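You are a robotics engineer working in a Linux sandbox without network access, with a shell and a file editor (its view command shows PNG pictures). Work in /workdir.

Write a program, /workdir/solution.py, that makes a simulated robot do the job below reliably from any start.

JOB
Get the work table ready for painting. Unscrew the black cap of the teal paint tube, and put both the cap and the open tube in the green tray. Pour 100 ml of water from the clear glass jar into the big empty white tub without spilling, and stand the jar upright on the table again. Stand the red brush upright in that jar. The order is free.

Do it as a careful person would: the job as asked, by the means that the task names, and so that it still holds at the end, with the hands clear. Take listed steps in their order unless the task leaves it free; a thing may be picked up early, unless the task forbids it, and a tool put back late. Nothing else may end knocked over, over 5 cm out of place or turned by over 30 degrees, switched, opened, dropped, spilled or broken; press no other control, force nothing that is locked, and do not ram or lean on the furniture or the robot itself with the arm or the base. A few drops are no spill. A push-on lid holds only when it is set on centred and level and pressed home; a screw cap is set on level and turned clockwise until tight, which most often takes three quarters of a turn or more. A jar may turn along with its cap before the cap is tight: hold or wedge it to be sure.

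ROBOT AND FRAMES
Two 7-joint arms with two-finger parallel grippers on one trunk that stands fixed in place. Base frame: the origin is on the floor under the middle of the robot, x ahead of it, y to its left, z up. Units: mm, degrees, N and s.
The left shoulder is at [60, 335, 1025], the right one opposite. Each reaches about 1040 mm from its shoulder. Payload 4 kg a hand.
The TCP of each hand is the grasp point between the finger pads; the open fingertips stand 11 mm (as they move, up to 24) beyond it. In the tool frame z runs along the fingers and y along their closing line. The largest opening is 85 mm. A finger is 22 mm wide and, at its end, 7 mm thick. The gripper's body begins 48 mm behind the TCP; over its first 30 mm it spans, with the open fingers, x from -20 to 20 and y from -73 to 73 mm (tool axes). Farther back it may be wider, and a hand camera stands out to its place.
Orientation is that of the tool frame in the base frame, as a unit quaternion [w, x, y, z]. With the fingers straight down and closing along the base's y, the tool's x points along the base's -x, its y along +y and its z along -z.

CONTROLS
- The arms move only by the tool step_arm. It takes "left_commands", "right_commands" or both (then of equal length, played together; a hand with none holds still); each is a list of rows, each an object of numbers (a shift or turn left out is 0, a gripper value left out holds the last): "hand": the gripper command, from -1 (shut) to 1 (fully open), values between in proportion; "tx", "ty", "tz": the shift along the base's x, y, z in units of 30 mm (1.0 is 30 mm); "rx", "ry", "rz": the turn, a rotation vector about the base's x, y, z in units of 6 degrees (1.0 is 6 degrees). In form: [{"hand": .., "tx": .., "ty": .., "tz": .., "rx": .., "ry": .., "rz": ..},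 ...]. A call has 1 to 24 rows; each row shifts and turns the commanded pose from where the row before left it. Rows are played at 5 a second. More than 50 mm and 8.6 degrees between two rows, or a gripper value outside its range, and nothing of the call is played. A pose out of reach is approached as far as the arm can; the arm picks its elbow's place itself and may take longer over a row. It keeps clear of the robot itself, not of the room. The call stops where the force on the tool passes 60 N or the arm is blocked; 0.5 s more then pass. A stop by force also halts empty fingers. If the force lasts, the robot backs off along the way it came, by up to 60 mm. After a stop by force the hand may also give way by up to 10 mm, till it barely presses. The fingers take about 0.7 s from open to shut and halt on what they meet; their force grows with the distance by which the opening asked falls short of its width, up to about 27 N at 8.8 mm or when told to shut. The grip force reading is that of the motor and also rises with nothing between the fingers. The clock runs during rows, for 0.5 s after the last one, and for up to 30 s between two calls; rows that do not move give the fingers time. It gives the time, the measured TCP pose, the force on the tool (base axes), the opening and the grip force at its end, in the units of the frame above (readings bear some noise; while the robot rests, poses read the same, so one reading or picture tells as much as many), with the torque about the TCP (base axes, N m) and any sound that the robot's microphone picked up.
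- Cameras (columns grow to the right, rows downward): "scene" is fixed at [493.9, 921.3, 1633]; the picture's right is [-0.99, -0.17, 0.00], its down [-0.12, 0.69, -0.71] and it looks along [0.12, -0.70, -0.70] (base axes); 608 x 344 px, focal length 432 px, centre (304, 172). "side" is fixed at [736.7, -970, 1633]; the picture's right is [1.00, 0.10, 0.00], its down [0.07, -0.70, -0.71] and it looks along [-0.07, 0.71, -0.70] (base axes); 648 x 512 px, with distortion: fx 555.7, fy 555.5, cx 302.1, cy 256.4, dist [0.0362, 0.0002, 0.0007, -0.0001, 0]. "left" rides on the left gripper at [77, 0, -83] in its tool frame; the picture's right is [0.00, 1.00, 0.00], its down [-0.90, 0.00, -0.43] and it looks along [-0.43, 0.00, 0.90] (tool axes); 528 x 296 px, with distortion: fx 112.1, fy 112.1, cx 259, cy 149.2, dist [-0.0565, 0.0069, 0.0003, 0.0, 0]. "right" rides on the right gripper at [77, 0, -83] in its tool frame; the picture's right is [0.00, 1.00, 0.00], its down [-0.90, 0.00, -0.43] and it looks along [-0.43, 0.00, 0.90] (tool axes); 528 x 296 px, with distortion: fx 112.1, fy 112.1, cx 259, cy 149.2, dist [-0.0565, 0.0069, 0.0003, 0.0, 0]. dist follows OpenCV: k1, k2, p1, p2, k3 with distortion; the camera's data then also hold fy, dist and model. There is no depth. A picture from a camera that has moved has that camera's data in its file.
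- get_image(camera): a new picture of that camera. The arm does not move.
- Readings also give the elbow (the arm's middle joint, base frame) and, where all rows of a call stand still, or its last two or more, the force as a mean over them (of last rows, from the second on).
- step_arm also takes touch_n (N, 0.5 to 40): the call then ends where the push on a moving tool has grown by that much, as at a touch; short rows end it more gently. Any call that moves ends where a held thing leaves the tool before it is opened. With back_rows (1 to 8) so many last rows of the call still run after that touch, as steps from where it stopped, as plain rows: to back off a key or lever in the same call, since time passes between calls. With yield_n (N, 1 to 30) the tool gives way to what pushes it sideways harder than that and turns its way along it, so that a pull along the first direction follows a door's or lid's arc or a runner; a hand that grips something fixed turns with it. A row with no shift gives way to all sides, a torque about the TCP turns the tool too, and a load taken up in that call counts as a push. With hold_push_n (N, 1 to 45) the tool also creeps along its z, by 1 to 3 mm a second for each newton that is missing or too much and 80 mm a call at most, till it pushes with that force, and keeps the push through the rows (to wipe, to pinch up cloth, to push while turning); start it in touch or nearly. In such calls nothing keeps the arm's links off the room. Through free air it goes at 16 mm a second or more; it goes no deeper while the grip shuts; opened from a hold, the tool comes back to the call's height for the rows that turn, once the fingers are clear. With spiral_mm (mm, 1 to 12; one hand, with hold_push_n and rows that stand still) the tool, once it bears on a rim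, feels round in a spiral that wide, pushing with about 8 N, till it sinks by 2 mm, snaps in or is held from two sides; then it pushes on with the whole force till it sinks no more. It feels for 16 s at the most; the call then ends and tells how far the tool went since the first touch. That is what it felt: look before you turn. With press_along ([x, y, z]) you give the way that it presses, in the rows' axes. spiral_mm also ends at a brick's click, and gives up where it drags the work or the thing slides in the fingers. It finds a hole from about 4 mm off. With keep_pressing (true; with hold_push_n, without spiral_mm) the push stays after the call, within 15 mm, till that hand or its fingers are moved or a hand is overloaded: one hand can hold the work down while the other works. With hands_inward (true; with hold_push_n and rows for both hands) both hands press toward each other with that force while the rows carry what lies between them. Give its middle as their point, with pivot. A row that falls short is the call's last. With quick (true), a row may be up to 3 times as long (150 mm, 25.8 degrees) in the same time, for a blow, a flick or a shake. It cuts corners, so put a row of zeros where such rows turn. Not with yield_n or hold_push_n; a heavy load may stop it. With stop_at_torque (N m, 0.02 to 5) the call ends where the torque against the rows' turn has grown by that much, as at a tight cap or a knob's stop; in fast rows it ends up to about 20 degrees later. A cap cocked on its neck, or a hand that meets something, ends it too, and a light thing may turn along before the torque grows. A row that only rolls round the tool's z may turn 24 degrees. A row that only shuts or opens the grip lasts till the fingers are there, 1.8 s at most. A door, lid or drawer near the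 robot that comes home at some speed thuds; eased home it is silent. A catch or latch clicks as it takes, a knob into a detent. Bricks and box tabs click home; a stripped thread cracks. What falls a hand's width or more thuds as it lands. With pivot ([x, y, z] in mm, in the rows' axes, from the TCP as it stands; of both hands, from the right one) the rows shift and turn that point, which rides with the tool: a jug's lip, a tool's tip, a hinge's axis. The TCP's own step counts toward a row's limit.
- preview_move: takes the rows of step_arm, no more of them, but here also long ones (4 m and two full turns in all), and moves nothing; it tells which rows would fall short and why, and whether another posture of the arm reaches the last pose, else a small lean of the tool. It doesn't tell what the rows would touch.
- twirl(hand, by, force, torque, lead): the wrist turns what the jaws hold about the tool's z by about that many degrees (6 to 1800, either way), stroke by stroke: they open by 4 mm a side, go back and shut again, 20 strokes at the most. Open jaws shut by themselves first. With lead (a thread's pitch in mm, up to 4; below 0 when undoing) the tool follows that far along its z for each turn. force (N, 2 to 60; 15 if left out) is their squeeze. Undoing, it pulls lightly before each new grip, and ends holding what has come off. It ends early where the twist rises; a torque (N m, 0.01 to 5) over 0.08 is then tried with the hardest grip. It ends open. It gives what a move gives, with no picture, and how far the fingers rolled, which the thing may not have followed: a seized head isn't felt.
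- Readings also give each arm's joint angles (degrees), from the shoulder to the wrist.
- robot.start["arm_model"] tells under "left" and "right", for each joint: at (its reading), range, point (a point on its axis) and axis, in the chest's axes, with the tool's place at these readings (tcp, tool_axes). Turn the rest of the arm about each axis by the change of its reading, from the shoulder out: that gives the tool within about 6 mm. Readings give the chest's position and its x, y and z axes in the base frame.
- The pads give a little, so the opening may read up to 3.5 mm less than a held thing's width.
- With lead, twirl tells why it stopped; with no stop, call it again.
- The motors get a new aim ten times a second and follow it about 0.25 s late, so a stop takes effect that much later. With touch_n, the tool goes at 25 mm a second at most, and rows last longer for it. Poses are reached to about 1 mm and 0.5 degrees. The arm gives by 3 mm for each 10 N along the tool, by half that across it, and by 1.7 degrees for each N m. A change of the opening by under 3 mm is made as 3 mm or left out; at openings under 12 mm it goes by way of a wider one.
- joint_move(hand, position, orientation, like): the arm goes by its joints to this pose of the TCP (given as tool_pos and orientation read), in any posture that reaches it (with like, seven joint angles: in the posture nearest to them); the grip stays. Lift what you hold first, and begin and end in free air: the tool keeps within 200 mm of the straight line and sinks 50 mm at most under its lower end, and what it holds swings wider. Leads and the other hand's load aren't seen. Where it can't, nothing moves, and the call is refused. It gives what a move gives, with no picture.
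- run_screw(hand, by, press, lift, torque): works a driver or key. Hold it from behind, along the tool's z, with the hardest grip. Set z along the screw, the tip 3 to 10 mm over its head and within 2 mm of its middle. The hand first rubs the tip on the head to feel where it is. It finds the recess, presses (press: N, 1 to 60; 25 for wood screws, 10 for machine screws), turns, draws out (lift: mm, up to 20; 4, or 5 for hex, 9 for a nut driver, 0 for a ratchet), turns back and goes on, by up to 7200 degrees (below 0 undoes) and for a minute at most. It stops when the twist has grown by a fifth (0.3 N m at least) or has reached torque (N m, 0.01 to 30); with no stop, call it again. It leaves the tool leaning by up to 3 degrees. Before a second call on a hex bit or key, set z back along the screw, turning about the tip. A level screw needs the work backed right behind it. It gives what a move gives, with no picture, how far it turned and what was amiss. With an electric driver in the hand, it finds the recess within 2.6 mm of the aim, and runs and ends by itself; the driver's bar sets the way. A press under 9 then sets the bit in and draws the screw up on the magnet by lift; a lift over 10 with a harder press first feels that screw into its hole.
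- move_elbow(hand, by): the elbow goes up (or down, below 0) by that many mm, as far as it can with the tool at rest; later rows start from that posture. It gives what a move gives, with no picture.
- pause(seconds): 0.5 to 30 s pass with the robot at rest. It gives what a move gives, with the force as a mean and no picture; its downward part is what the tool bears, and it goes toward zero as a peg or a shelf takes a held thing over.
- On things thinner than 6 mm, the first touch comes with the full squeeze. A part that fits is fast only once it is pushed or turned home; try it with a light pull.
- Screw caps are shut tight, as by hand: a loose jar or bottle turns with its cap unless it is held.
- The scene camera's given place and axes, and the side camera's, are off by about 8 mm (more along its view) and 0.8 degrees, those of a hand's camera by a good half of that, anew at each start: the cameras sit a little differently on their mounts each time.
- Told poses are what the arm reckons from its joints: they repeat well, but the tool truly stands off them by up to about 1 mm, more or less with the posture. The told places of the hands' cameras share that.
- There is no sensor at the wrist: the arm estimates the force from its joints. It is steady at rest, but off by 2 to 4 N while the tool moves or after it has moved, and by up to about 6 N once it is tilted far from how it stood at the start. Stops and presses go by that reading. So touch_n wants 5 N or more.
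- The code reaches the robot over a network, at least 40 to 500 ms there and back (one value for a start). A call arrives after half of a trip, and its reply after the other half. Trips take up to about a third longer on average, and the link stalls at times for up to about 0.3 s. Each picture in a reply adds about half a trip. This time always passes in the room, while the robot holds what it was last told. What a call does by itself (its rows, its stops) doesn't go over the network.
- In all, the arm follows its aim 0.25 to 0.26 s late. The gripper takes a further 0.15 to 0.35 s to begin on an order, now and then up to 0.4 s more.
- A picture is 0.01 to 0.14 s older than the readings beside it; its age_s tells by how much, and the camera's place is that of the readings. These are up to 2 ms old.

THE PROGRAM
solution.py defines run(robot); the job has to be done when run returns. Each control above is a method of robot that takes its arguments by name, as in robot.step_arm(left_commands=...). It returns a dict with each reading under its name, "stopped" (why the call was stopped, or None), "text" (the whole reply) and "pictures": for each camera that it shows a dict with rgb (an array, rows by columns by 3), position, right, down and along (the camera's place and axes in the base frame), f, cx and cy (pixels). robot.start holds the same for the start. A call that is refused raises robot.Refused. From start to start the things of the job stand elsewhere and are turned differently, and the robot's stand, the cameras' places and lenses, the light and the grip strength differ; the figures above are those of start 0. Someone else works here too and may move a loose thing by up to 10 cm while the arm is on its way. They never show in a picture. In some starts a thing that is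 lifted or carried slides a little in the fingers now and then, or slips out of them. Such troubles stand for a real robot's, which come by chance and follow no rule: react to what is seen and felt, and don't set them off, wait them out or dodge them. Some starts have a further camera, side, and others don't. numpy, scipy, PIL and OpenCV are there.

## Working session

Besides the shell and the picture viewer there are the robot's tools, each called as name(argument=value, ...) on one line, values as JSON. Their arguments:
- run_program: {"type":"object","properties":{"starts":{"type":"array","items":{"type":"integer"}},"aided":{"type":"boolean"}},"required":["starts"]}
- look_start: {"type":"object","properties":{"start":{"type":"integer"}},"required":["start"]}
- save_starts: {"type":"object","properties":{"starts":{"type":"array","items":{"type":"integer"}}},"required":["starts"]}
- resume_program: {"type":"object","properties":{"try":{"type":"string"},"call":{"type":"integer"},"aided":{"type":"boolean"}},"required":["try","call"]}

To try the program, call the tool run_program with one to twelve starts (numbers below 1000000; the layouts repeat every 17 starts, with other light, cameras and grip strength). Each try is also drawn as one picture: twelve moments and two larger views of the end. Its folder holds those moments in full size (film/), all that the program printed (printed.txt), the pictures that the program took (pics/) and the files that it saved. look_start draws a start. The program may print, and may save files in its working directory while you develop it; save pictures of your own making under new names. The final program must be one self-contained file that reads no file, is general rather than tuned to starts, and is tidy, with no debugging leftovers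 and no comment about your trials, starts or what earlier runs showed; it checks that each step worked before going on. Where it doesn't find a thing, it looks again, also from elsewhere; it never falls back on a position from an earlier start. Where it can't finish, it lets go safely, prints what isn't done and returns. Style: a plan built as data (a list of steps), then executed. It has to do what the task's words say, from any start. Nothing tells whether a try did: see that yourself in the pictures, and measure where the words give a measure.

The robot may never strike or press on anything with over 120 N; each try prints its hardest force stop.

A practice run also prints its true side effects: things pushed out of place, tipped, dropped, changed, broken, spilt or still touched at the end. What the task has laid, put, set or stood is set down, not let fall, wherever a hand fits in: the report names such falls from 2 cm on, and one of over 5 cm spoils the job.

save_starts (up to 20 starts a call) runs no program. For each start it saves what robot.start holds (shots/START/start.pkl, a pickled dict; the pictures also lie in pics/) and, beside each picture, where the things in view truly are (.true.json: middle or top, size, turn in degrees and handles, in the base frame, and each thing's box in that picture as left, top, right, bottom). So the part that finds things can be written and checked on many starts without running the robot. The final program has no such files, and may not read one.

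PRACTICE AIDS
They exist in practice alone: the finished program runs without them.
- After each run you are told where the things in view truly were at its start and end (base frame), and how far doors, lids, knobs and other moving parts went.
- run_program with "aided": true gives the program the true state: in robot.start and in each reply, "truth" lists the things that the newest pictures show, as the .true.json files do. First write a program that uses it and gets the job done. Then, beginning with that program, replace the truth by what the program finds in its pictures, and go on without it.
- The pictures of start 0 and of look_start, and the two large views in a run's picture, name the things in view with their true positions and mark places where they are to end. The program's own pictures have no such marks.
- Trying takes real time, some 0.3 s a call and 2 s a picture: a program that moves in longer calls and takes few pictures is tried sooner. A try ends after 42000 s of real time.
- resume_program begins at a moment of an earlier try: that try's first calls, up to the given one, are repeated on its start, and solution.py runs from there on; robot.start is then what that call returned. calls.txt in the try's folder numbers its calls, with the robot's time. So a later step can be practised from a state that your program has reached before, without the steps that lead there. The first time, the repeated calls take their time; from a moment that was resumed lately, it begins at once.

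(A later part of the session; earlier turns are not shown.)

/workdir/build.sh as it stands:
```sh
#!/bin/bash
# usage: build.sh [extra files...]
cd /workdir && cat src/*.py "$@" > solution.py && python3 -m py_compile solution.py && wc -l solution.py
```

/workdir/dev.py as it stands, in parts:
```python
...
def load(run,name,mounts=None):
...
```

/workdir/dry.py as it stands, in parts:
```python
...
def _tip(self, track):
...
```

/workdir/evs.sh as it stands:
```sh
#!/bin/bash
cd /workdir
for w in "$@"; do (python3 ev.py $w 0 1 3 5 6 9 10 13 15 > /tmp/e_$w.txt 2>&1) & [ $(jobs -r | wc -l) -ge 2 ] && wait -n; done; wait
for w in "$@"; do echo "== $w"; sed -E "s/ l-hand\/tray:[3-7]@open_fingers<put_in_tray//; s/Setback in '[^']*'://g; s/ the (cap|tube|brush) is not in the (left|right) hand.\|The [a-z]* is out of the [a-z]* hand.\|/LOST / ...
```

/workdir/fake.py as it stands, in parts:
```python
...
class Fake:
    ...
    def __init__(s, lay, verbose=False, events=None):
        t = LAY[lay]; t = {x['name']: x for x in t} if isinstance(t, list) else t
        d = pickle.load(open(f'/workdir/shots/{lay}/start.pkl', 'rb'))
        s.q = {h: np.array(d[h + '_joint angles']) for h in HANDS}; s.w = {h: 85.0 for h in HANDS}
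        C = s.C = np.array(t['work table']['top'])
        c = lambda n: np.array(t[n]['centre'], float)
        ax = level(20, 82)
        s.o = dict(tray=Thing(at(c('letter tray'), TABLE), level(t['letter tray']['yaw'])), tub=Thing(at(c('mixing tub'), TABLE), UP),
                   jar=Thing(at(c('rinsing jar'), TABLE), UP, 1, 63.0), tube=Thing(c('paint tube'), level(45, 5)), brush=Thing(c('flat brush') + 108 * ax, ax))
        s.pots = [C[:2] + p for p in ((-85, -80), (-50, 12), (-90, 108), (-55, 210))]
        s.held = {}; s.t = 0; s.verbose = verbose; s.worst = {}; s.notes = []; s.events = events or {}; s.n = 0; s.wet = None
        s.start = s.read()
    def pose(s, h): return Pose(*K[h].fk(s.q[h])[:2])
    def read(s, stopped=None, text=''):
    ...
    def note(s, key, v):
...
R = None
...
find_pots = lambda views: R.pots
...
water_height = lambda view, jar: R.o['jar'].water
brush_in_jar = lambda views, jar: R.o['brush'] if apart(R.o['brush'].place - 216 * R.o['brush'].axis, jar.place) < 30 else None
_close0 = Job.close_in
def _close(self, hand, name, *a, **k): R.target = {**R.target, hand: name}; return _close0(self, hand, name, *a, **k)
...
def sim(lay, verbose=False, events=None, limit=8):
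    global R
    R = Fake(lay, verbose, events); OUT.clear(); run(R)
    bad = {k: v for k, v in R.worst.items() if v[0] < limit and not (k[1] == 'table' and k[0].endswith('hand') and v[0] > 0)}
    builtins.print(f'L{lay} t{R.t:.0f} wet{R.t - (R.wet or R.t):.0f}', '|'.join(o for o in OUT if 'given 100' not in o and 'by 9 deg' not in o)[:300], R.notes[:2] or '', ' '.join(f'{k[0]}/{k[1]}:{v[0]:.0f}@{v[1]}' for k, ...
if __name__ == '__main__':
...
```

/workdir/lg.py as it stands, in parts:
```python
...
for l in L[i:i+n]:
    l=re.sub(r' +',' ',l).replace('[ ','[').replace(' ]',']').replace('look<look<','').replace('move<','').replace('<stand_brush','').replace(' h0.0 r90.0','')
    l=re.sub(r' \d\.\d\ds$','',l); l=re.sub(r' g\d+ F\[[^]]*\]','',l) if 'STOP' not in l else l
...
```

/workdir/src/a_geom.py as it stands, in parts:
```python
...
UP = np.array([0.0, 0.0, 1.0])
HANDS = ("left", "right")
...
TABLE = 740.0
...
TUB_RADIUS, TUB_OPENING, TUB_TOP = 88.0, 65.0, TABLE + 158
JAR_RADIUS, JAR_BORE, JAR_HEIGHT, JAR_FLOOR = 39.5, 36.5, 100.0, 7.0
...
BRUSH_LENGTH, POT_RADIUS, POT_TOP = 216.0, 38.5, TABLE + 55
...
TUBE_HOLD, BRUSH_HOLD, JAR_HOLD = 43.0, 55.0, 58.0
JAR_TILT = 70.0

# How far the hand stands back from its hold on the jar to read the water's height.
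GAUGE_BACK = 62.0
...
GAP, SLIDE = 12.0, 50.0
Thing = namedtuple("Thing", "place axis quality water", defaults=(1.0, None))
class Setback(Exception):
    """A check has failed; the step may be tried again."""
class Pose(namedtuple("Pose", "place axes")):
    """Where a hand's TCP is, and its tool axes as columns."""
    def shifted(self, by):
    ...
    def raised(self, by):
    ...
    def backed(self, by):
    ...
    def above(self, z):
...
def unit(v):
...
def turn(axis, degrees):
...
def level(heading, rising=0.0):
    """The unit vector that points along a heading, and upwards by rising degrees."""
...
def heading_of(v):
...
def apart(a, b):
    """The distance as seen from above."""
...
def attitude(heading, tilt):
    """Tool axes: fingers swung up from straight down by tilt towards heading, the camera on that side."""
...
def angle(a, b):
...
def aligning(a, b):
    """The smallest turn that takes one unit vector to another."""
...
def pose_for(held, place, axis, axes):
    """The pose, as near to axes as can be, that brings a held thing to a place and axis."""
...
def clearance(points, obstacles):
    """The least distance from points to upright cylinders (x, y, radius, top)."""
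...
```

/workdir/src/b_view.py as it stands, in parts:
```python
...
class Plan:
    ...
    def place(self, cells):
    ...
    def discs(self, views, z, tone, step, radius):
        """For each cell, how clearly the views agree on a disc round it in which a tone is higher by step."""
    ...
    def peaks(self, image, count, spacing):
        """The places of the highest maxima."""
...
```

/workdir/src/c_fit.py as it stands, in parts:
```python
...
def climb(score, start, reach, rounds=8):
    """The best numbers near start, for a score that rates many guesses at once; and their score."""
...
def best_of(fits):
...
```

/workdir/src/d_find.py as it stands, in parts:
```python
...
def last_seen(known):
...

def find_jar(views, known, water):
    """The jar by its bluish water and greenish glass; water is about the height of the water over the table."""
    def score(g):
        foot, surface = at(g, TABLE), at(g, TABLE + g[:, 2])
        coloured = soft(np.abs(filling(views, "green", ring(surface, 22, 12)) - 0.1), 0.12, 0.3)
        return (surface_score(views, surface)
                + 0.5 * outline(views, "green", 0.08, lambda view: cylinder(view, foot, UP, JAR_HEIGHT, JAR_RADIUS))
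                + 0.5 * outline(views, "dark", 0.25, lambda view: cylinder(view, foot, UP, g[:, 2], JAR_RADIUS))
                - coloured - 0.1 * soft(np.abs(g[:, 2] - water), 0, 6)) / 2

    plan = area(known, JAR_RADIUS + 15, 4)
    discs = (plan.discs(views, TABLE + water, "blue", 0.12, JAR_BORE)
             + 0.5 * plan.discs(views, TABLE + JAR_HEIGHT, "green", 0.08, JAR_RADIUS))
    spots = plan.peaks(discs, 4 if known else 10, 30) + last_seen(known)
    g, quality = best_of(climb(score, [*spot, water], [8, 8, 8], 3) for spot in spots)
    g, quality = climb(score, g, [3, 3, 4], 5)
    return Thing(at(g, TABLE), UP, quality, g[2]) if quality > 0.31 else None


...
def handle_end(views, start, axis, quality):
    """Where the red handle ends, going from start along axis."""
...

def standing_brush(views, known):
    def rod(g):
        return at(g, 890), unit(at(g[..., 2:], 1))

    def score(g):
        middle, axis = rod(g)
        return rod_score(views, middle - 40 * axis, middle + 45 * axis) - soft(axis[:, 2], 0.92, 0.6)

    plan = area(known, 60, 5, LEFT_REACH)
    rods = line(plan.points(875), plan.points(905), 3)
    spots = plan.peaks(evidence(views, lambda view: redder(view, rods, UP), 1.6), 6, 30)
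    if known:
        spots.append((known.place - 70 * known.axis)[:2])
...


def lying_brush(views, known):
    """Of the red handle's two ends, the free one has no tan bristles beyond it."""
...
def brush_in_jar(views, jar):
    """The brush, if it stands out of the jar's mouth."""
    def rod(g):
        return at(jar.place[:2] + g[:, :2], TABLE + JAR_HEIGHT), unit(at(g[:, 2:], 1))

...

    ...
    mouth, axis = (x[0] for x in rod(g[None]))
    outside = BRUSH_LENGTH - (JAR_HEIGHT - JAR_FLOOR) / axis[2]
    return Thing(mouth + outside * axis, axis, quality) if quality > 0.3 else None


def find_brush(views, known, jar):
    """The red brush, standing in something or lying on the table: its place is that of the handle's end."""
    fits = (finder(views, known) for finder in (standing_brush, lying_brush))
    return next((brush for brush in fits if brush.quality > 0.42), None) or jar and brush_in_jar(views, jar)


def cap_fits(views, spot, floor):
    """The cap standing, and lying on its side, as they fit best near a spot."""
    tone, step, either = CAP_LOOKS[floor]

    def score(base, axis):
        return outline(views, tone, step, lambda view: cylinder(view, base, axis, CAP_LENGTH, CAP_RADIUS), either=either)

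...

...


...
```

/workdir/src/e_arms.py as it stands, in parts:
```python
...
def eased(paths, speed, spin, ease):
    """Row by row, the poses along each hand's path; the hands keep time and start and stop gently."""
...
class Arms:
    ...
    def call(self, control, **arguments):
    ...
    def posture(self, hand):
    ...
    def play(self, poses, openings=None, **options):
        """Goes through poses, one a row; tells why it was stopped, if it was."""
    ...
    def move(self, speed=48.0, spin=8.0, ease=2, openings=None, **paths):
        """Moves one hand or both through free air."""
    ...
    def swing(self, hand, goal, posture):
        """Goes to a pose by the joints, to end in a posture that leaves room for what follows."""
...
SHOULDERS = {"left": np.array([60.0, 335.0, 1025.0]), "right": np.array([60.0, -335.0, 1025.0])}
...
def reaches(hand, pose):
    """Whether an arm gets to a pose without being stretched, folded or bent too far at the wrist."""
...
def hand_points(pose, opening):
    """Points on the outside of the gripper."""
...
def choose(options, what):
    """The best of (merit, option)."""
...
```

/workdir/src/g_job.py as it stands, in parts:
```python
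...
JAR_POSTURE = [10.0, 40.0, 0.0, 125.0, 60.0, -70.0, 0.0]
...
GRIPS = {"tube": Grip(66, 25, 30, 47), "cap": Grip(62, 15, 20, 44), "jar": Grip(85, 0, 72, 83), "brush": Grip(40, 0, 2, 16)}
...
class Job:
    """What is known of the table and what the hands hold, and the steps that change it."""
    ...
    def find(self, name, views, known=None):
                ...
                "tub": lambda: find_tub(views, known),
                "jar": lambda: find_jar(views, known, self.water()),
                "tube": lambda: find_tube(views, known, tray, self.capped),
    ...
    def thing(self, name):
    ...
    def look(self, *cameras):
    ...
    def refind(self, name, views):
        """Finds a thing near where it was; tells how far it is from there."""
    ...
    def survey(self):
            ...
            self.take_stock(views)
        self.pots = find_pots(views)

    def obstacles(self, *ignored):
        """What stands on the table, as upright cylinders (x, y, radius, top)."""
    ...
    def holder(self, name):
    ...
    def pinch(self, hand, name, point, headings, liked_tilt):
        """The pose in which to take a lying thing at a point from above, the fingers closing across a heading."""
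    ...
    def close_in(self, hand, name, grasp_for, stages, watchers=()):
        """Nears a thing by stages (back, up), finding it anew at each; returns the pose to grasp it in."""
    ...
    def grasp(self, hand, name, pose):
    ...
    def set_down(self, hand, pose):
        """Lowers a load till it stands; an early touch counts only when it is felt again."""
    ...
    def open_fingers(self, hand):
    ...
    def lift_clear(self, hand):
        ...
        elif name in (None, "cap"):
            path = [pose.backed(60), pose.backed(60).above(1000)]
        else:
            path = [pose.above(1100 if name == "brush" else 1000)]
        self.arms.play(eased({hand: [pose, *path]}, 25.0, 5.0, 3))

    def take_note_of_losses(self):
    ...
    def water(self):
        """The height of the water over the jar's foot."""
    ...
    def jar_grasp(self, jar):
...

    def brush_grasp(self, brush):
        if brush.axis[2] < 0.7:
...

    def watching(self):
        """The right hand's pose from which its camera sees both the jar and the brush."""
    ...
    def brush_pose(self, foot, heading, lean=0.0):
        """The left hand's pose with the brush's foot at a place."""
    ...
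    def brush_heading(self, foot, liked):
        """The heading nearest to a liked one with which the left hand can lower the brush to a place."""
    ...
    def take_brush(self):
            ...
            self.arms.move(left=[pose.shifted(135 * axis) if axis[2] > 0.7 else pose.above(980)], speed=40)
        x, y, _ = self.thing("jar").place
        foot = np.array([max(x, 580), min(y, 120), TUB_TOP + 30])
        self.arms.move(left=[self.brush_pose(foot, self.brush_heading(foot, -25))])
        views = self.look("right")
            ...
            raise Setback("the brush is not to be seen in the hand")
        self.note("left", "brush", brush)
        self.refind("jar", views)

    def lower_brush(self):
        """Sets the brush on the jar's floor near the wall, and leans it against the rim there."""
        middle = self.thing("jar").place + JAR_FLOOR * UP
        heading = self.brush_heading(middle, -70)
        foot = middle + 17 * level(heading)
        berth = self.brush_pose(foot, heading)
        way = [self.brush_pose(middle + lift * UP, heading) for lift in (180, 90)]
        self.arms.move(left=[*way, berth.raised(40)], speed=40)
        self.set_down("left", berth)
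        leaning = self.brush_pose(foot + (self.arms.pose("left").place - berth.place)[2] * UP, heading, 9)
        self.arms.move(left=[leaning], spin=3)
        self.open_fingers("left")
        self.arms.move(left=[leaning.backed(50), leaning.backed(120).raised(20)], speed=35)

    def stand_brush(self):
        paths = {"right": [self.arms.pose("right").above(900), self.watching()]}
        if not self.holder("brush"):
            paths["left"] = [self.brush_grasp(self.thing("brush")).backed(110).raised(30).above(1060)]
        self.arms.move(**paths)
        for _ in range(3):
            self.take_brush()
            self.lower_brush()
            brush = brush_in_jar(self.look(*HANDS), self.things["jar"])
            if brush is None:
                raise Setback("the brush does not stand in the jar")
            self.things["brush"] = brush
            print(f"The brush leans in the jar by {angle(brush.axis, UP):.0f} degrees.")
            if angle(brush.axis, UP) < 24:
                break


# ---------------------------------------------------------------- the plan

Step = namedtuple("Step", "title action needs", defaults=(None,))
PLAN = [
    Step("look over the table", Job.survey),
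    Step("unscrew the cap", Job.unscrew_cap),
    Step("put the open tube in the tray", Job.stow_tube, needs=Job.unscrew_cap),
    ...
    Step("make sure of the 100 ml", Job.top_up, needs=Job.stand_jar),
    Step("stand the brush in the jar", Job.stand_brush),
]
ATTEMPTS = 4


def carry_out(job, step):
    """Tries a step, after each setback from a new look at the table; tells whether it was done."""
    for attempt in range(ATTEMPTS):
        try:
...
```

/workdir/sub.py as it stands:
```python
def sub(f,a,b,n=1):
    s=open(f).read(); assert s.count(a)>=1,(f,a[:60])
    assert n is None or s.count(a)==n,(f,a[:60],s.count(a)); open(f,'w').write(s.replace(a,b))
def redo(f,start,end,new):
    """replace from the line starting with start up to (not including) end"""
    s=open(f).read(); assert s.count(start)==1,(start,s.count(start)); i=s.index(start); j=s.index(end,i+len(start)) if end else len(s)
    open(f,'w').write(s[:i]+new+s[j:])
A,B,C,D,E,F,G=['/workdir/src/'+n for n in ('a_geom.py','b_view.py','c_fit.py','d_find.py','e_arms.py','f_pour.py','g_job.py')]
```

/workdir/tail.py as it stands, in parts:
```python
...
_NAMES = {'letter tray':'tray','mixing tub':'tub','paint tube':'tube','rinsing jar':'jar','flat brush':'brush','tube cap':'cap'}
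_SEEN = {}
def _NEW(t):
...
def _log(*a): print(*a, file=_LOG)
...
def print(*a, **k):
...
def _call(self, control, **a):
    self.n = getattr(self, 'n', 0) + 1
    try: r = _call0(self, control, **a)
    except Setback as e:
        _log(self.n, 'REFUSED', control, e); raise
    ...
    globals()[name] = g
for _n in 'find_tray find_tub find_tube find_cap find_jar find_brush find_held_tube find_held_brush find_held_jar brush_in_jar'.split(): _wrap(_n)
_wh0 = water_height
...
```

```bash
cd /workdir && for s in 62 63 65 66 67 68 72 73; do echo == $s; grep -E "find_held_brush|lower_brush|brush_in_jar" -A1 runs/012_start$s/log.txt | grep -E "find_held_brush|find_jar|brush_in_jar|STOP|img left" | head -6 | sed -E 's/ +/ /g; s/look<look<//; s/STOP.*/STOP/; s/feel<set_down<lower_brush//; s/q\[[^]]*\]//' | cut -c1-150; done
```

```text
== 62
 find_held_brush [ 580.9 36.1 1142.7] h-33.6 r89.8 q0.94 0.02s
 find_jar [547.9 34.3 740. ] h0.0 r90.0 q0.50 w64.3 0.07s
178 t394.9 rows10  l[554 20 906] w9.4 g30 F[ 1 -1 0]  STOP
182 img left stand_brush jar[547 35 790]/0 brush[559 4 851]/10
 brush_in_jar [567.1 -20.3 957.2] h-67.6 r76.7 q0.86 0.18s
== 63
 find_held_brush [ 578.9 42.7 1142.8] h137.7 r89.7 q0.92 0.02s
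 find_jar [550.4 48.6 740. ] h0.0 r90.0 q0.52 w62.1 0.07s
192 t440.7 rows10  l[556 32 903] w8.7 g26 F[-3 0 0]  STOP
196 img left stand_brush brush[563 14 851]/12
 brush_in_jar [572.3 -3.2 957. ] h-65.5 r76.5 q0.87 0.20s
== 65
 find_held_brush [ 581.2 120.1 1142.4] h-42.3 r88.9 q0.91 0.02s
 find_jar [482.7 153.8 740. ] h0.0 r90.0 q0.51 w67.4 0.07s
175 t344.0 rows10  l[489 138 909] w8.0 g30 F[-1 0 2]  STOP
179 img left stand_brush brush[494 132 835]/34
 brush_in_jar [521.3 78.8 920.1] h-62.5 r53.2 q0.84 0.19s
 find_held_brush [ 589.5 116.4 1145.1] h-25.6 r78.7 q0.81 0.02s
== 66
 find_held_brush [ 865.3 93.7 1144.9] h-20.4 r88.5 q0.83 0.02s
 find_jar [705.4 241.9 740. ] h0.0 r90.0 q0.32 w87.2 0.08s
 find_held_brush [ 581.8 33.5 1143.5] h-20.5 r89.2 q0.90 0.02s
 find_jar [530.3 35. 740. ] h0.0 r90.0 q0.45 w63.9 0.07s
214 t485.1 rows10  l[534 24 910] w8.0 g42 F[0 0 1]  STOP
218 img left stand_brush brush[545 6 851]/9
== 67
 find_held_brush [ 892.9 119.4 1144.1] h-21.1 r88.3 q0.87 0.02s
 find_jar None 0.07s
 find_held_brush [ 622.5 121.3 1143.9] h165.0 r87.9 q0.91 0.02s
 find_jar [626.6 238.3 740. ] h0.0 r90.0 q0.41 w69.8 0.07s
242 t500.0 rows10  l[633 220 905] w8.2 g30 F[ 2 -1 4]  STOP
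246 img left stand_brush jar[627 250 790]/0 brush[638 225 835]/34
== 68
 find_held_brush [ 711.7 74.8 1142.6] h-39.0 r89.0 q0.93 0.02s
 find_jar [712.3 74.2 740. ] h0.0 r90.0 q0.45 w65.7 0.07s
449 t910.1 rows10  l[716 60 906] w8.9 g34 F[-2 3 3]  STOP
453 img left stand_brush jar[712 77 790]/0 brush[727 54 835]/34
 brush_in_jar [757. 3. 926.9] h-57.2 r56.4 q0.62 0.18s
== 72
 find_held_brush [ 580.2 119.3 1145.5] h147.9 r89.7 q0.94 0.02s
 find_jar [558.1 120.9 740. ] h0.0 r90.0 q0.34 w90.7 0.09s
 find_held_brush [ 594.5 113.4 1142.6] h-25.0 r77.7 q0.62 0.02s
 find_jar [556.1 141.9 740. ] h0.0 r90.0 q0.43 w69.7 0.07s
268 img left stand_brush jar[558 140 790]/0 brush[575 111 851]/11
 brush_in_jar [587.5 95.7 959. ] h-47.9 r79.0 q0.84 0.20s
== 73
 find_held_brush [ 592.4 76.6 1145.5] h-16.4 r88.8 q0.90 0.02s
 find_jar [588. 77.2 740. ] h0.0 r90.0 q0.49 w65.1 0.07s
178 t433.7 rows10  l[594 62 906] w7.9 g31 F[ 0 -1 2]  STOP
182 img left stand_brush jar[590 77 790]/0 brush[599 46 852]/9
 brush_in_jar [605.3 31.9 960.5] h-65.2 r81.3 q0.85 0.19s
```

```bash
cd /workdir && echo == 64; python3 lg.py runs/012_start64 stand_brush 32; echo == 65;  python3 lg.py runs/012_start65 "by 38" 40
```

```text
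== 64
158 t361.7 rows12 stand_brush l[802 113 1060] w85.1 q[5 37 -11 73 -20 24 26] r[590 -308 959] w85.1 q[-48 54 -32 90 -48 67 130] 
159 t363.5 rows3 close_in<take_brush l[803 113 988] w40.9 q[1 42 -17 79 -21 13 32] 
160 img left close_in 
161 img right close_in 
 find_brush [884.8 73. 959.2] h16.7 r81.5 q0.71
162 t366.1 rows3 close_in<take_brush l[851 87 931] w40.9 q[5 52 -15 69 -20 12 32] 
163 img left close_in 
164 img right close_in 
 find_brush [885.3 73.3 962.2] h15.4 r81.4 q0.65
165 t369.0 rows8 feel<grasp<take_brush l[877 72 908] w40.9 q[8 57 -12 62 -20 15 29] 
166 t371.2 rows1 grip<grasp<take_brush l[877 71 908] w8.7 q[8 57 -12 62 -20 15 29] 
167 t372.9 rows5 take_brush l[896 76 1040] w8.4 q[10 52 -5 46 -18 34 21] 
168 t375.6 rows9 take_brush l[580 -94 1089] w8.4 q[80 25 46 100 -10 7 -11] 
169 img right take_brush brush[581 -94 1036]/1
 find_held_brush [580.6 -93.8 1143.7] h114.0 r89.5 q0.90
 find_jar [486. -119. 740.] q0.38 w87.8
170 t379.4 rows11 lower_brush l[491 -135 947] w8.4 q[-2 47 -55 111 -8 -10 53] 
171 t381.1 rows6 feel<set_down<lower_brush l[492 -134 939] w8.4 g43 F[0 -2 -1] q[-2 48 -55 111 -7 -11 53] STOP row 5 (left hand): touch; the commanded pose now lies on th
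172 t382.4 rows18 feel<set_down<lower_brush l[492 -135 938] w8.4 g43 F[1 -1 -2] q[-2 48 -55 111 -7 -10 53] STOP row 4 (left hand): touch; the commanded pose now lies on t
173 t383.9 rows4 lower_brush l[500 -157 937] w8.4 q[11 41 -40 101 -13 4 49] 
174 t385.2 rows1 grip<open_fingers<lower_brush l[500 -157 937] w30.8 q[11 41 -40 101 -13 4 49] 
175 t386.9 rows5 lower_brush l[470 -74 1039] w30.8 q[-8 26 -53 106 -16 18 49] 
176 img left stand_brush jar[491 -178 780]/90 brush[525 -340 773]/96
177 img right stand_brush 
 brush_in_jar None
>>> Setback in 'stand the brush in the jar': the brush does not stand in the jar.
178 t389.2 pause take_note_of_losses<regroup 
179 t390.7 rows1 grip<open_fingers<lift_clear l[470 -75 1038] w52.8 q[-8 26 -53 106 -16 18 49] 
180 t392.3 rows5 lift_clear<regroup l[455 -34 1079] w52.8 q[-23 20 -63 107 -20 26 53] 
181 t393.2 rows1 grip<open_fingers<lift_clear r[590 -309 960] w85.1 q[-48 54 -32 90 -48 67 130] 
182 t395.1 rows6 lift_clear<regroup r[575 -363 1001] w85.1 q[-53 51 -31 85 -45 76 125] 
183 t399.1 joint_move swing<regroup l[560 340 1060] w52.8 q[6 16 9 88 -2 62 -2] 
== 65
>>> The brush leans in the jar by 38 degrees.
201 t374.8 rows7 close_in<take_brush l[419 123 994] w40.3 q[-26 4 -67 127 42 24 -15] 
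202 img left close_in 
203 img right close_in 
 find_brush [478.9 68.4 932.3] h-109.6 r67.0 q0.78
204 t378.9 rows4 close_in<take_brush l[457 104 914] w40.3 q[-17 59 -87 145 125 78 -87] ['left hand out of reach, approached as far as the arm can: row 4 (row 4: joint 4 a
>>> Setback in 'stand the brush in the jar': the left hand fell short (None).
205 t380.4 pause take_note_of_losses<regroup 
206 t381.6 rows1 grip<open_fingers<lift_clear l[457 104 914] w62.4 q[-17 59 -87 145 125 78 -87] 
207 t382.7 rows7 lift_clear<regroup l[453 105 920] w62.4 q[-18 56 -86 145 124 76 -89] ['left hand out of reach, approached as far as the arm can: row 2 (row 2: joint 4 at
208 t383.4 rows1 grip<open_fingers<lift_clear r[590 -95 960] w85.1 q[-32 53 -42 103 -66 41 137] 
209 t385.2 rows6 lift_clear<regroup r[575 -150 1000] w85.1 q[-39 46 -41 103 -60 50 131] 
210 t392.3 joint_move swing<regroup l[560 340 1060] w62.4 q[6 16 9 88 -2 62 -2] 
211 t399.7 joint_move swing<regroup r[560 -340 1061] w85.1 q[5 16 7 87 -1 62 -3] 
212 t400.6 rows2 look_round<regroup l[560 340 1060] w62.4 q[6 16 9 88 -2 62 -2] r[559 -340 1060] w85.1 q[5 16 7 88 -1 62 -3] 
213 img left look_round jar[481 154 790]/0 tub[452 515 819]/0 brush[508 147 837]/33
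214 img right look_round 
215 t403.2 rows9 look_round<regroup l[620 189 1030] w62.4 q[0 28 -10 76 -11 63 51] r[620 -190 1029] w85.1 q[0 28 -9 76 -11 62 51] 
216 img left look_round 
217 img right look_round 
218 t405.5 rows7 look_round<regroup l[470 190 1010] w62.4 q[31 9 12 106 0 50 -10] r[470 -190 1011] w85.1 q[32 9 12 105 1 51 -10] 
219 img left look_round 
220 img right look_round 
 find_tray [733.4 -359.2 740.] h90.6 r0.0 q1.17
 find_tray [733.3 -359.4 740.] h90.5 r0.0 q1.17
 find_tub [450.1 518.5 740.] q0.55
 find_tub [450. 518.5 740.] q0.55
 find_jar [478.4 156.5 740.] q0.31 w109.9
 find_jar None
 find_tube [731.5 -383.7 761.] h41.3 r5.0 q0.70
 find_tube [731.5 -383.6 761.] h41.4 r5.0 q0.70
 find_brush [558.6 123.7 935.2] h-21.9 r62.4 q0.64
 find_brush [558.9 123.8 936.1] h-21.3 r62.5 q0.64
 find_cap [681.2 -263.3 759.2] q0.85
 find_cap [680.9 -262.9 759.2] q0.85
221 t414.5 rows12 stand_brush l[491 165 1060] w62.4 q[24 3 10 109 -17 41 25] r[590 -96 959] w85.1 q[-40 61 -58 103 -48 30 125] 
222 t415.6 rows3 close_in<take_brush l[490 165 1011] w40.3 q[22 6 10 116 -24 32 33] 
223 img left close_in 
224 img right close_in 
 find_brush [521.7 149.2 999.7] h-17.2 r78.3 q0.48
```

```bash
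cd /workdir && echo == 69; python3 lg.py runs/012_start69 stand_brush 24 | cut -c1-150; echo == 72;  python3 lg.py runs/012_start72 stand_brush 22 | cut -c1-150
```

```text
== 69
180 t392.1 rows12 stand_brush l[798 127 1060] w85.3 q[2 36 -13 74 -23 24 28] r[590 -141 961] w85.3 q[-36 52 -40 102 -61 46 135] 
181 t393.9 rows3 close_in<take_brush l[798 128 964] w40.0 q[-4 44 -22 83 -24 9 37] 
182 img left close_in tube[777 -343 758]/85 brush[883 81 855]/9
183 img right close_in 
 find_brush [896.9 84.9 962.] h7.4 r80.7 q0.54
>>> The brush has moved.
184 t396.0 rows3 close_in<take_brush l[814 124 1008] w40.0 q[3 41 -13 76 -22 17 31] 
185 img left close_in 
186 img right close_in 
 find_brush [888.9 84.8 924.7] h13.3 r82.8 q0.53
187 t398.4 rows4 close_in<take_brush l[855 97 896] w40.0 q[4 55 -16 71 -20 8 34] 
188 img left close_in 
189 img right close_in 
 find_brush [899.7 85.4 961.6] h6.9 r78.8 q0.61
190 t401.5 rows8 feel<grasp<take_brush l[889 85 906] w40.0 q[7 58 -12 60 -21 15 31] 
191 t403.0 rows1 grip<grasp<take_brush l[889 85 908] w8.7 q[7 58 -11 59 -21 16 30] 
192 t404.7 rows5 take_brush l[915 87 1040] w8.4 q[10 55 -3 40 -18 38 20] 
193 t406.1 rows3 take_brush l[866 75 1090] w8.4 q[10 42 -8 64 -19 16 28] 
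194 img right take_brush brush[869 73 1037]/2
 find_held_brush [864.6 75.6 1144.7] h156.5 r87.7 q0.71
 find_jar [881.4 102.5 740.] q0.33 w96.6
195 t409.2 rows9 lower_brush l[890 88 932] w8.4 q[-8 70 -38 41 -19 41 70] 
>>> Setback in 'stand the brush in the jar': the left hand fell short (None).
196 t411.0 pause take_note_of_losses<regroup 
== 72
234 t500.9 rows11 stand_brush l[752 162 1060] w85.1 q[-4 30 -16 87 -27 18 35] r[590 -94 960] w85.1 q[-32 52 -42 103 -66 41 136] 
235 t502.9 rows3 close_in<take_brush l[753 159 1007] w40.3 q[-7 34 -22 91 -28 9 40] 
236 img left close_in 
237 img right close_in 
 find_brush [833.1 124.5 962.2] h20.4 r81.7 q0.77
238 t504.8 rows3 close_in<take_brush l[798 135 933] w40.3 q[-3 46 -21 85 -26 4 40] 
239 img left close_in 
240 img right close_in 
 find_brush [835.2 124.6 964.] h18.1 r80.6 q0.74
241 t507.8 rows8 feel<grasp<take_brush l[826 122 910] w40.3 q[0 50 -18 79 -26 5 39] 
242 t509.3 rows1 grip<grasp<take_brush l[826 123 910] w8.4 q[0 50 -18 79 -26 5 39] 
243 t511.7 rows5 take_brush l[849 129 1043] w8.4 q[6 43 -6 65 -25 25 29] 
244 t514.6 rows7 take_brush l[579 120 1090] w8.4 q[-12 9 -35 118 -28 -2 34] 
245 img right take_brush brush[581 120 1035]/1
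 find_held_brush [580.2 119.3 1145.5] h147.9 r89.7 q0.94
 find_jar [558.1 120.9 740.] q0.34 w90.7
246 t518.1 rows11 lower_brush l[565 104 958] w9.2 q[-44 58 -72 109 5 16 66] 
>>> Setback in 'stand the brush in the jar': the left hand fell short (None).
247 t519.8 pause take_note_of_losses<regroup 
248 t522.0 rows8 lift_clear<regroup l[564 107 1089] w9.2 q[-48 44 -79 99 -3 33 60] 
249 t522.9 rows1 grip<open_fingers<lift_clear r[590 -94 960] w85.1 q[-32 52 -42 103 -66 41 136] 
250 t524.9 rows6 lift_clear<regroup r[575 -149 1000] w85.1 q[-39 46 -41 103 -60 49 130] 
```

```bash
cd /workdir && cat > ed2.py <<'EOF'
from sub import *
sub(D,'def find_jar(views, known, water):','def find_jar(views, known, water, obstacles):')
sub(D,'''    spots = plan.peaks(discs, 4 if known else 10, 30) + last_seen(known)
    g, quality = best_of(climb(score, [*spot, water], [8, 8, 8], 3) for spot in spots)
    g, quality = climb(score, g, [3, 3, 4], 5)
''','''    discs[(apart(plan.xy[:, :, None], obstacles) < obstacles[:, 2] + JAR_RADIUS - 12).any(-1)] = -1
    spots = plan.peaks(discs, 4 if known else 10, 30) + last_seen(known)
    g, _ = best_of(climb(score, [*spot, water], [8, 8, 8], 3) for spot in spots)
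    g, quality = climb(score, g, [3, 3, 4], 5)
''')
sub(D,'''    middle, axis = rod(g)
    return Thing(handle_end(views, middle, axis, quality), axis, quality)
''','''    middle, axis = rod(g)
    return Thing(brush_top(middle, axis), axis, quality)
''')
sub(D,'''def standing_brush(views, known):''','''def brush_top(point, axis):
    """The upper end of a brush that stands in a pot or jar and passes through a point."""
    return point + (BRUSH_LENGTH - (point[2] - TABLE - JAR_FLOOR) / axis[2]) * axis


def standing_brush(views, known):''')
sub(D,'''    outside = BRUSH_LENGTH - (JAR_HEIGHT - JAR_FLOOR) / axis[2]
    return Thing(mouth + outside * axis, axis, quality) if quality > 0.3 else None
''','''    return Thing(brush_top(mouth, axis), axis, quality)
''')
sub(D,'''    """The brush, if it stands out of the jar's mouth."""
''','')
redo(D,'def find_brush(','def cap_fits','''def find_brush(views, known, jar):
    """The red brush in the jar, in its pot or on the table: its place is that of the handle's end."""
    def fits():
        if jar and known and apart(known.place, jar.place) < 150:
            yield brush_in_jar(views, jar)
        yield standing_brush(views, known)
        yield lying_brush(views, known)

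    return next((brush for brush in fits() if brush.quality > 0.42), None)


''')
sub(G,'find_jar(views, known, self.water())','find_jar(views, known, self.water(), self.obstacles("jar", "brush", "tube", "cap"))')
sub(G,'''        self.pots = find_pots(views)
''','''        jar = self.things.get("jar")
        self.pots = [pot for pot in find_pots(views) if not jar or apart(pot, jar.place) > JAR_RADIUS + 20]
''')
sub(G,'''            path = [pose.backed(60), pose.backed(60).above(1000)]
        else:
            path = [pose.above(1100 if name == "brush" else 1000)]
        self.arms.play(eased({hand: [pose, *path]}, 25.0, 5.0, 3))
''','''            path = [pose.backed(60), pose.backed(60).above(1030)]
        else:
            path = [pose.above(1120 if name == "brush" else 1030)]
        self.arms.play(eased({hand: [pose, *path]}, 25.0, 5.0, 3))
        if self.arms.pose(hand).place[2] < 1000:
            self.arms.move(**{hand: [pose.above(1030)]}, speed=25)
''')
redo(G,'    def brush_grasp(self, brush):','    def watching(self)','''    def brush_in_jar(self):
        brush, jar = self.things.get("brush"), self.things.get("jar")
        return (brush and jar and not self.holder("brush") and brush.axis[2] > 0.7
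                and apart(brush.place - BRUSH_LENGTH / 2 * brush.axis, jar.place) < JAR_RADIUS + 15)

    def standing_grasps(self, brush, heading, lift):
        """The poses, with their merits, in which the left hand can take a standing brush and lift it."""
        parts = self.obstacles("brush")
        for tilt in range(10, 81, 10):
            axes = attitude(heading, tilt)
            side = unit(axes[:, 1] - (axes[:, 1] @ brush.axis) * brush.axis)
            pose = Pose(brush.place - BRUSH_HOLD * brush.axis, aligning(axes[:, 1], side) @ axes)
            room = min(clearance(hand_points(pose.backed(back), GRIPS["brush"].wide), parts) for back in (0, 50))
            if room > 5 and reaches("left", pose.shifted(lift * brush.axis)) and reaches("left", pose.backed(50)):
                yield -abs(angle(pose.axes[:, 2], -brush.axis) - 55), pose

    def brush_grasp(self, brush):
        if brush.axis[2] < 0.7:
            return self.pinch("left", "brush", brush.place - BRUSH_HOLD * brush.axis, [heading_of(brush.axis)], -25)
        return choose(self.standing_grasps(brush, heading_of(brush.place - SHOULDERS["left"]) - 8, 135), "take the brush")

''')
redo(G,'''        self.note("left", "brush", brush)
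        self.refind("jar", views)''','''

# ---------------------------------------------------------------- the plan''','''        self.note("left", "brush", brush)
        if self.refind("jar", views) < 8:
            self.things["jar"] = jar

    def lower_brush(self, lifts):
        """Sets the brush on the jar's floor near the wall, just short of leaning on the rim there."""
        middle = self.thing("jar").place + JAR_FLOOR * UP
        heading = self.brush_heading(middle, BRUSH_HEADING)
        berth = self.brush_pose(middle + 17 * level(heading), heading, 6)
        way = [self.brush_pose(middle + lift * UP, heading) for lift in lifts]
        self.arms.move(left=[*way, berth.raised(40 if lifts else GAP)], speed=40)
        self.set_down("left", berth)
        self.open_fingers("left")
        self.arms.move(left=[berth.backed(50), berth.backed(120).raised(20)], speed=35)
        self.refind("brush", self.look(*HANDS))
        if not self.brush_in_jar():
            raise Setback("the brush does not stand in the jar")
        print(f"The brush leans in the jar by {angle(self.things['brush'].axis, UP):.0f} degrees.")

    def stand_brush(self):
        paths = {"right": [self.arms.pose("right").above(900), self.watching()]}
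        if not self.holder("brush"):
            paths["left"] = [self.brush_grasp(self.thing("brush")).backed(110).raised(30).above(1060)]
        self.arms.move(**paths)
        if not self.brush_in_jar():
            self.take_brush()
            self.lower_brush((180, 90))

    def straighten_brush(self):
        """A brush whose foot has slid across the jar's floor is taken as it leans and set up again."""
        def grasps(brush):
            return self.standing_grasps(brush, BRUSH_HEADING, 0)

        for _ in range(2):
            if angle(self.things["brush"].axis, UP) < 24 or not any(grasps(self.things["brush"])):
                return
            pose = self.close_in("left", "brush", lambda brush: choose(grasps(brush), "take the brush"), [(50, 0)], ["right"])
            self.grasp("left", "brush", pose)
            self.arms.move(left=[pose.raised(GAP)])
            self.lower_brush(())
''')
sub(G,'''        x, y, _ = self.thing("jar").place
        foot = np.array([max(x, 580), min(y, 120), TUB_TOP + 30])
''','''        jar = self.thing("jar")
        foot = np.array([max(jar.place[0], 580), min(jar.place[1], 120), TUB_TOP + 30])
''')
sub(G,'''    Step("stand the brush in the jar", Job.stand_brush),
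]
ATTEMPTS = 4
''','''    Step("stand the brush in the jar", Job.stand_brush),
    Step("straighten the brush", Job.straighten_brush, needs=Job.stand_brush, attempts=1),
]
''')
sub(G,'Step = namedtuple("Step", "title action needs", defaults=(None,))','Step = namedtuple("Step", "title action needs attempts", defaults=(None, 4))')
sub(G,'range(ATTEMPTS)','range(step.attempts)')
sub(A,'JAR_TILT = 70.0\n','JAR_TILT, BRUSH_HEADING = 70.0, -70.0\n')
sub(G,'def brush_in_jar(self)','def brush_stands_in_jar(self)'); sub(G,'self.brush_in_jar()','self.brush_stands_in_jar()',2)
sub('fake.py',"brush_in_jar = lambda views, jar: R.o['brush'] if apart(R.o['brush'].place - 216 * R.o['brush'].axis, jar.place) < 30 else None\n","")
sub('fake.py',"'by 9 deg'","'by 6 deg'")
sub('tail.py'," find_held_jar brush_in_jar'"," find_held_jar'")
sub('tail.py',"    self.n = getattr(self, 'n', 0) + 1\n","    self.n = getattr(self, 'n', 0) + 1\n    if self.readings['t'] > _LIMIT: raise SystemExit('dev time limit')\n")
sub('tail.py',"_SEEN = {}","_SEEN = {}; _LIMIT = 330")
EOF
python3 ed2.py && python3 fake.py 2>&1 | cut -c1-200 | grep -v "done.  l-hand/tray:.@open_fingers<put_in_tray$"; ./evs.sh slump | cut -c1-200
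```

```text
L4 t167 wet43 The job is done.  
L5 t171 wet44 The job is done.  
L9 t169 wet44 The job is done.  l-hand/tray:3@open_fingers<put_in_tray l/jump:2@lower_brush<stand_brush
L10 t168 wet44 The job is done.  l/jump:4@lower_brush<stand_brush
L12 t169 wet44 The job is done.  l/jump:7@lower_brush<stand_brush
L13 t173 wet45 The job is done.  
L15 t172 wet44 The job is done.  l-hand/tray:3@open_fingers<put_in_tray l/jump:3@lower_brush<stand_brush
== slump
L0 t187 wet60 The brush leans in the jar by 34 degrees.|The job is done. 
L1 t182 wet59 The brush leans in the jar by 34 degrees.|The job is done. 
L3 t187 wet59 The brush leans in the jar by 34 degrees.|The job is done. 
L5 t186 wet59 The brush leans in the jar by 34 degrees.|The job is done.  
L6 t181 wet58 The brush leans in the jar by 34 degrees.|The job is done. 
L9 t184 wet59 The brush leans in the jar by 34 degrees.|The job is done.  l/jump:2@lower_brush<stand_brush
L10 t183 wet59 The brush leans in the jar by 34 degrees.|The job is done.  l/jump:4@lower_brush<stand_brush
L13 t187 wet59 The brush leans in the jar by 34 degrees.|The job is done.  
L15 t187 wet59 The brush leans in the jar by 34 degrees.|The job is done.  l/jump:3@lower_brush<stand_brush
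```

```bash
cd /workdir && python3 - <<'EOF'
from sub import *
sub(G,'''        paths = {"right": [self.arms.pose("right").above(900), self.watching()]}
        if not self.holder("brush"):
''','''        paths = {"right": [self.arms.pose("right").above(900), self.watching()]}
        if not self.holder("brush") and not self.brush_stands_in_jar():
''')
open('dry.py','w').write('''def _tip(self, track): _log('DRY pour', np.round(track))
Job.tip = _tip
PLAN = [s for s in PLAN if s.action is not Job.top_up]
''')
open('exp1.py','w').write('''
def _regrasp(job):
    pose = job.close_in("left", "brush", lambda b: choose(job.standing_grasps(b, BRUSH_HEADING, 0), "take"), [(50, 0)], ["right"])
    job.grasp("left", "brush", pose); job.arms.move(left=[pose.raised(GAP)])
def _slump(job):
    job.arms.call("pause", seconds=4); job.refind("brush", job.look(*HANDS))
    if angle(job.things["brush"].axis, UP) > 24: return
    _regrasp(job)
    h = -70 + (int(job.arms.robot.start["left_tool_pos"][0] * 10) % 5 - 2) * 15
    p = job.brush_pose(job.things["jar"].place + 10 * UP - 18 * level(h), -70, 0)
    ax = level(h, 90 - 26); p = pose_for(job.loads["left"].held, job.things["jar"].place + 10 * UP - 18 * level(h) + BRUSH_LENGTH * ax, ax, p.axes)
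    job.arms.move(left=[p.raised(10), p], speed=20); job.open_fingers("left"); job.arms.move(left=[p.backed(50), p.backed(100)])
    job.refind("brush", job.look(*HANDS))
def _away(job):
    job.arms.call("pause", seconds=3); job.refind("brush", job.look(*HANDS))
    _regrasp(job); p = job.arms.pose("left").shifted(140 * job.things["brush"].axis)
    job.arms.move(left=[p, Pose(np.array([600., 380., 1120.]), attitude(-25, 48))])
def _dump(job):
    job.arms.move(right=[job.arms.pose("right").above(1000)])
    job.arms.swing("right", job.jar_grasp(job.thing("jar")).backed(110).raised(170), JAR_POSTURE)
    pose = job.close_in("right", "jar", job.jar_grasp, [(90, 50), (GAUGE_BACK, 0)])
    for back, up in ((80, 0), (62, -6), (45, 0), (30, 0), (15, 0), (0, 0)):
        job.arms.move(right=[pose.backed(back).raised(up)], speed=15); _gaugeview(job)
    job.grasp("right", "jar", pose); _gaugeview(job)
    p = job.arms.pose("right").raised(170); p = Pose(np.array([max(p.place[0], 480), min(p.place[1], 0), p.place[2]]), attitude(50, 70))
    job.arms.move(right=[job.arms.pose("right").raised(170), p], speed=25, spin=4, ease=4); _gaugeview(job)
    s = 1 if job.arms.posture("right")[6] < 0 else -1
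    job.arms.play({"right": [Pose(p.place, p.axes @ turn(UP, s * min(k * 22, 154))) for k in range(14)]})
def _gaugeview(job): job.look("right")
_keep = (Job.survey, Job.pour, Job.stand_jar, Job.stand_brush)
_st = PLAN[-1]
PLAN = [s._replace(attempts=2) for s in PLAN if s.action in _keep] + [Step("slump", _slump, None, 1), _st, Step("away", _away, None, 1), Step("dump", _dump, None, 1)]
''')
EOF
cat > fk.py <<'EOF'
import sys, fake
fake._log=lambda *a:None
for f in sys.argv[1].split(','): exec(open(f).read(), fake.__dict__)
fake.Fake.start=None
for lay in map(int,sys.argv[2:]): fake.sim(lay,len(sys.argv)==3)
EOF
sed -i 's/s.start = s.read()/s.start = s.read()/' fake.py; python3 fk.py dry.py,exp1.py 0 1 2 3 4 5 6 9 13 16 | cut -c1-250; python3 -c "
import pickle;d=pickle.load(open('/workdir/shots/0/start.pkl','rb'));print([j['range'] for j in d['arm_model']['right']['joints']] if 'joints' in d['arm_model']['right'] else d['arm_model']['right'].keys())"
```

```text
L0 t157 wet0 The jar has given 0 ml.|The job is done.  
L1 t154 wet0 The jar has given 0 ml.|The job is done.  
L2 t153 wet0 The jar has given 0 ml.|The job is done.  
L3 t159 wet0 The jar has given 0 ml.|The job is done.  r/limit:5@
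L4 t154 wet0 The jar has given 0 ml.|The job is done.  
L5 t156 wet0 The jar has given 0 ml.|The job is done.  
L6 t153 wet0 The jar has given 0 ml.|The job is done.  
L9 t156 wet0 The jar has given 0 ml.|The job is done.  l/jump:2@lower_brush<stand_brush
L13 t202 wet0 The jar has given 0 ml.|Setback in 'dump': step_arm was refused: row too long [0. 0. 0.] [13. 16. -8.].|Not done: dump. ['right out of reach 4 in  q[  7.  30.   7. 145.  52. -70.  -6.]'] arms/:3@set_down<put_back r-hand/brush:2@set_down
L16 t157 wet0 The jar has given 0 ml.|The job is done.  
dict_keys(['at', 'range', 'point', 'axis', 'slides', 'tcp', 'tool_axes'])
```

```bash
cd /workdir && python3 - <<'EOF'
from sub import *
sub('exp1.py','max(p.place[0], 480), min(p.place[1], 0), p.place[2]','540., -10., p.place[2]')
sub('exp1.py','job.arms.pose("right").raised(170), p]','job.arms.pose("right").raised(110), p]')
sub('exp1.py','min(k * 22, 154)','min(k * 22, 143)')
EOF
python3 fk.py dry.py,exp1.py 0 1 2 3 4 5 6 7 8 9 10 11 12 13 14 15 16 | cut -c1-200;  ./build.sh tail.py dry.py exp1.py
```

```text
L0 t158 wet0 The jar has given 0 ml.|The job is done.  
L1 t154 wet0 The jar has given 0 ml.|The job is done.  
L2 t153 wet0 The jar has given 0 ml.|The job is done.  
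L3 t159 wet0 The jar has given 0 ml.|The job is done.  
L4 t153 wet0 The jar has given 0 ml.|The job is done.  
L5 t156 wet0 The jar has given 0 ml.|The job is done.  
L6 t153 wet0 The jar has given 0 ml.|The job is done.  
L7 t157 wet0 The jar has given 0 ml.|The job is done.  
L8 t156 wet0 The jar has given 0 ml.|The job is done.  
L9 t155 wet0 The jar has given 0 ml.|The job is done.  l/jump:2@lower_brush<stand_brush
L10 t153 wet0 The jar has given 0 ml.|The job is done.  l/jump:4@lower_brush<stand_brush
L11 t155 wet0 The jar has given 0 ml.|The job is done.  
L12 t155 wet0 The jar has given 0 ml.|The job is done.  l/jump:7@lower_brush<stand_brush
L13 t160 wet0 The jar has given 0 ml.|The job is done.  
L14 t154 wet0 The jar has given 0 ml.|The job is done.  
L15 t157 wet0 The jar has given 0 ml.|The job is done.  l/jump:3@lower_brush<stand_brush
L16 t157 wet0 The jar has given 0 ml.|The job is done.  
1634 solution.py
```

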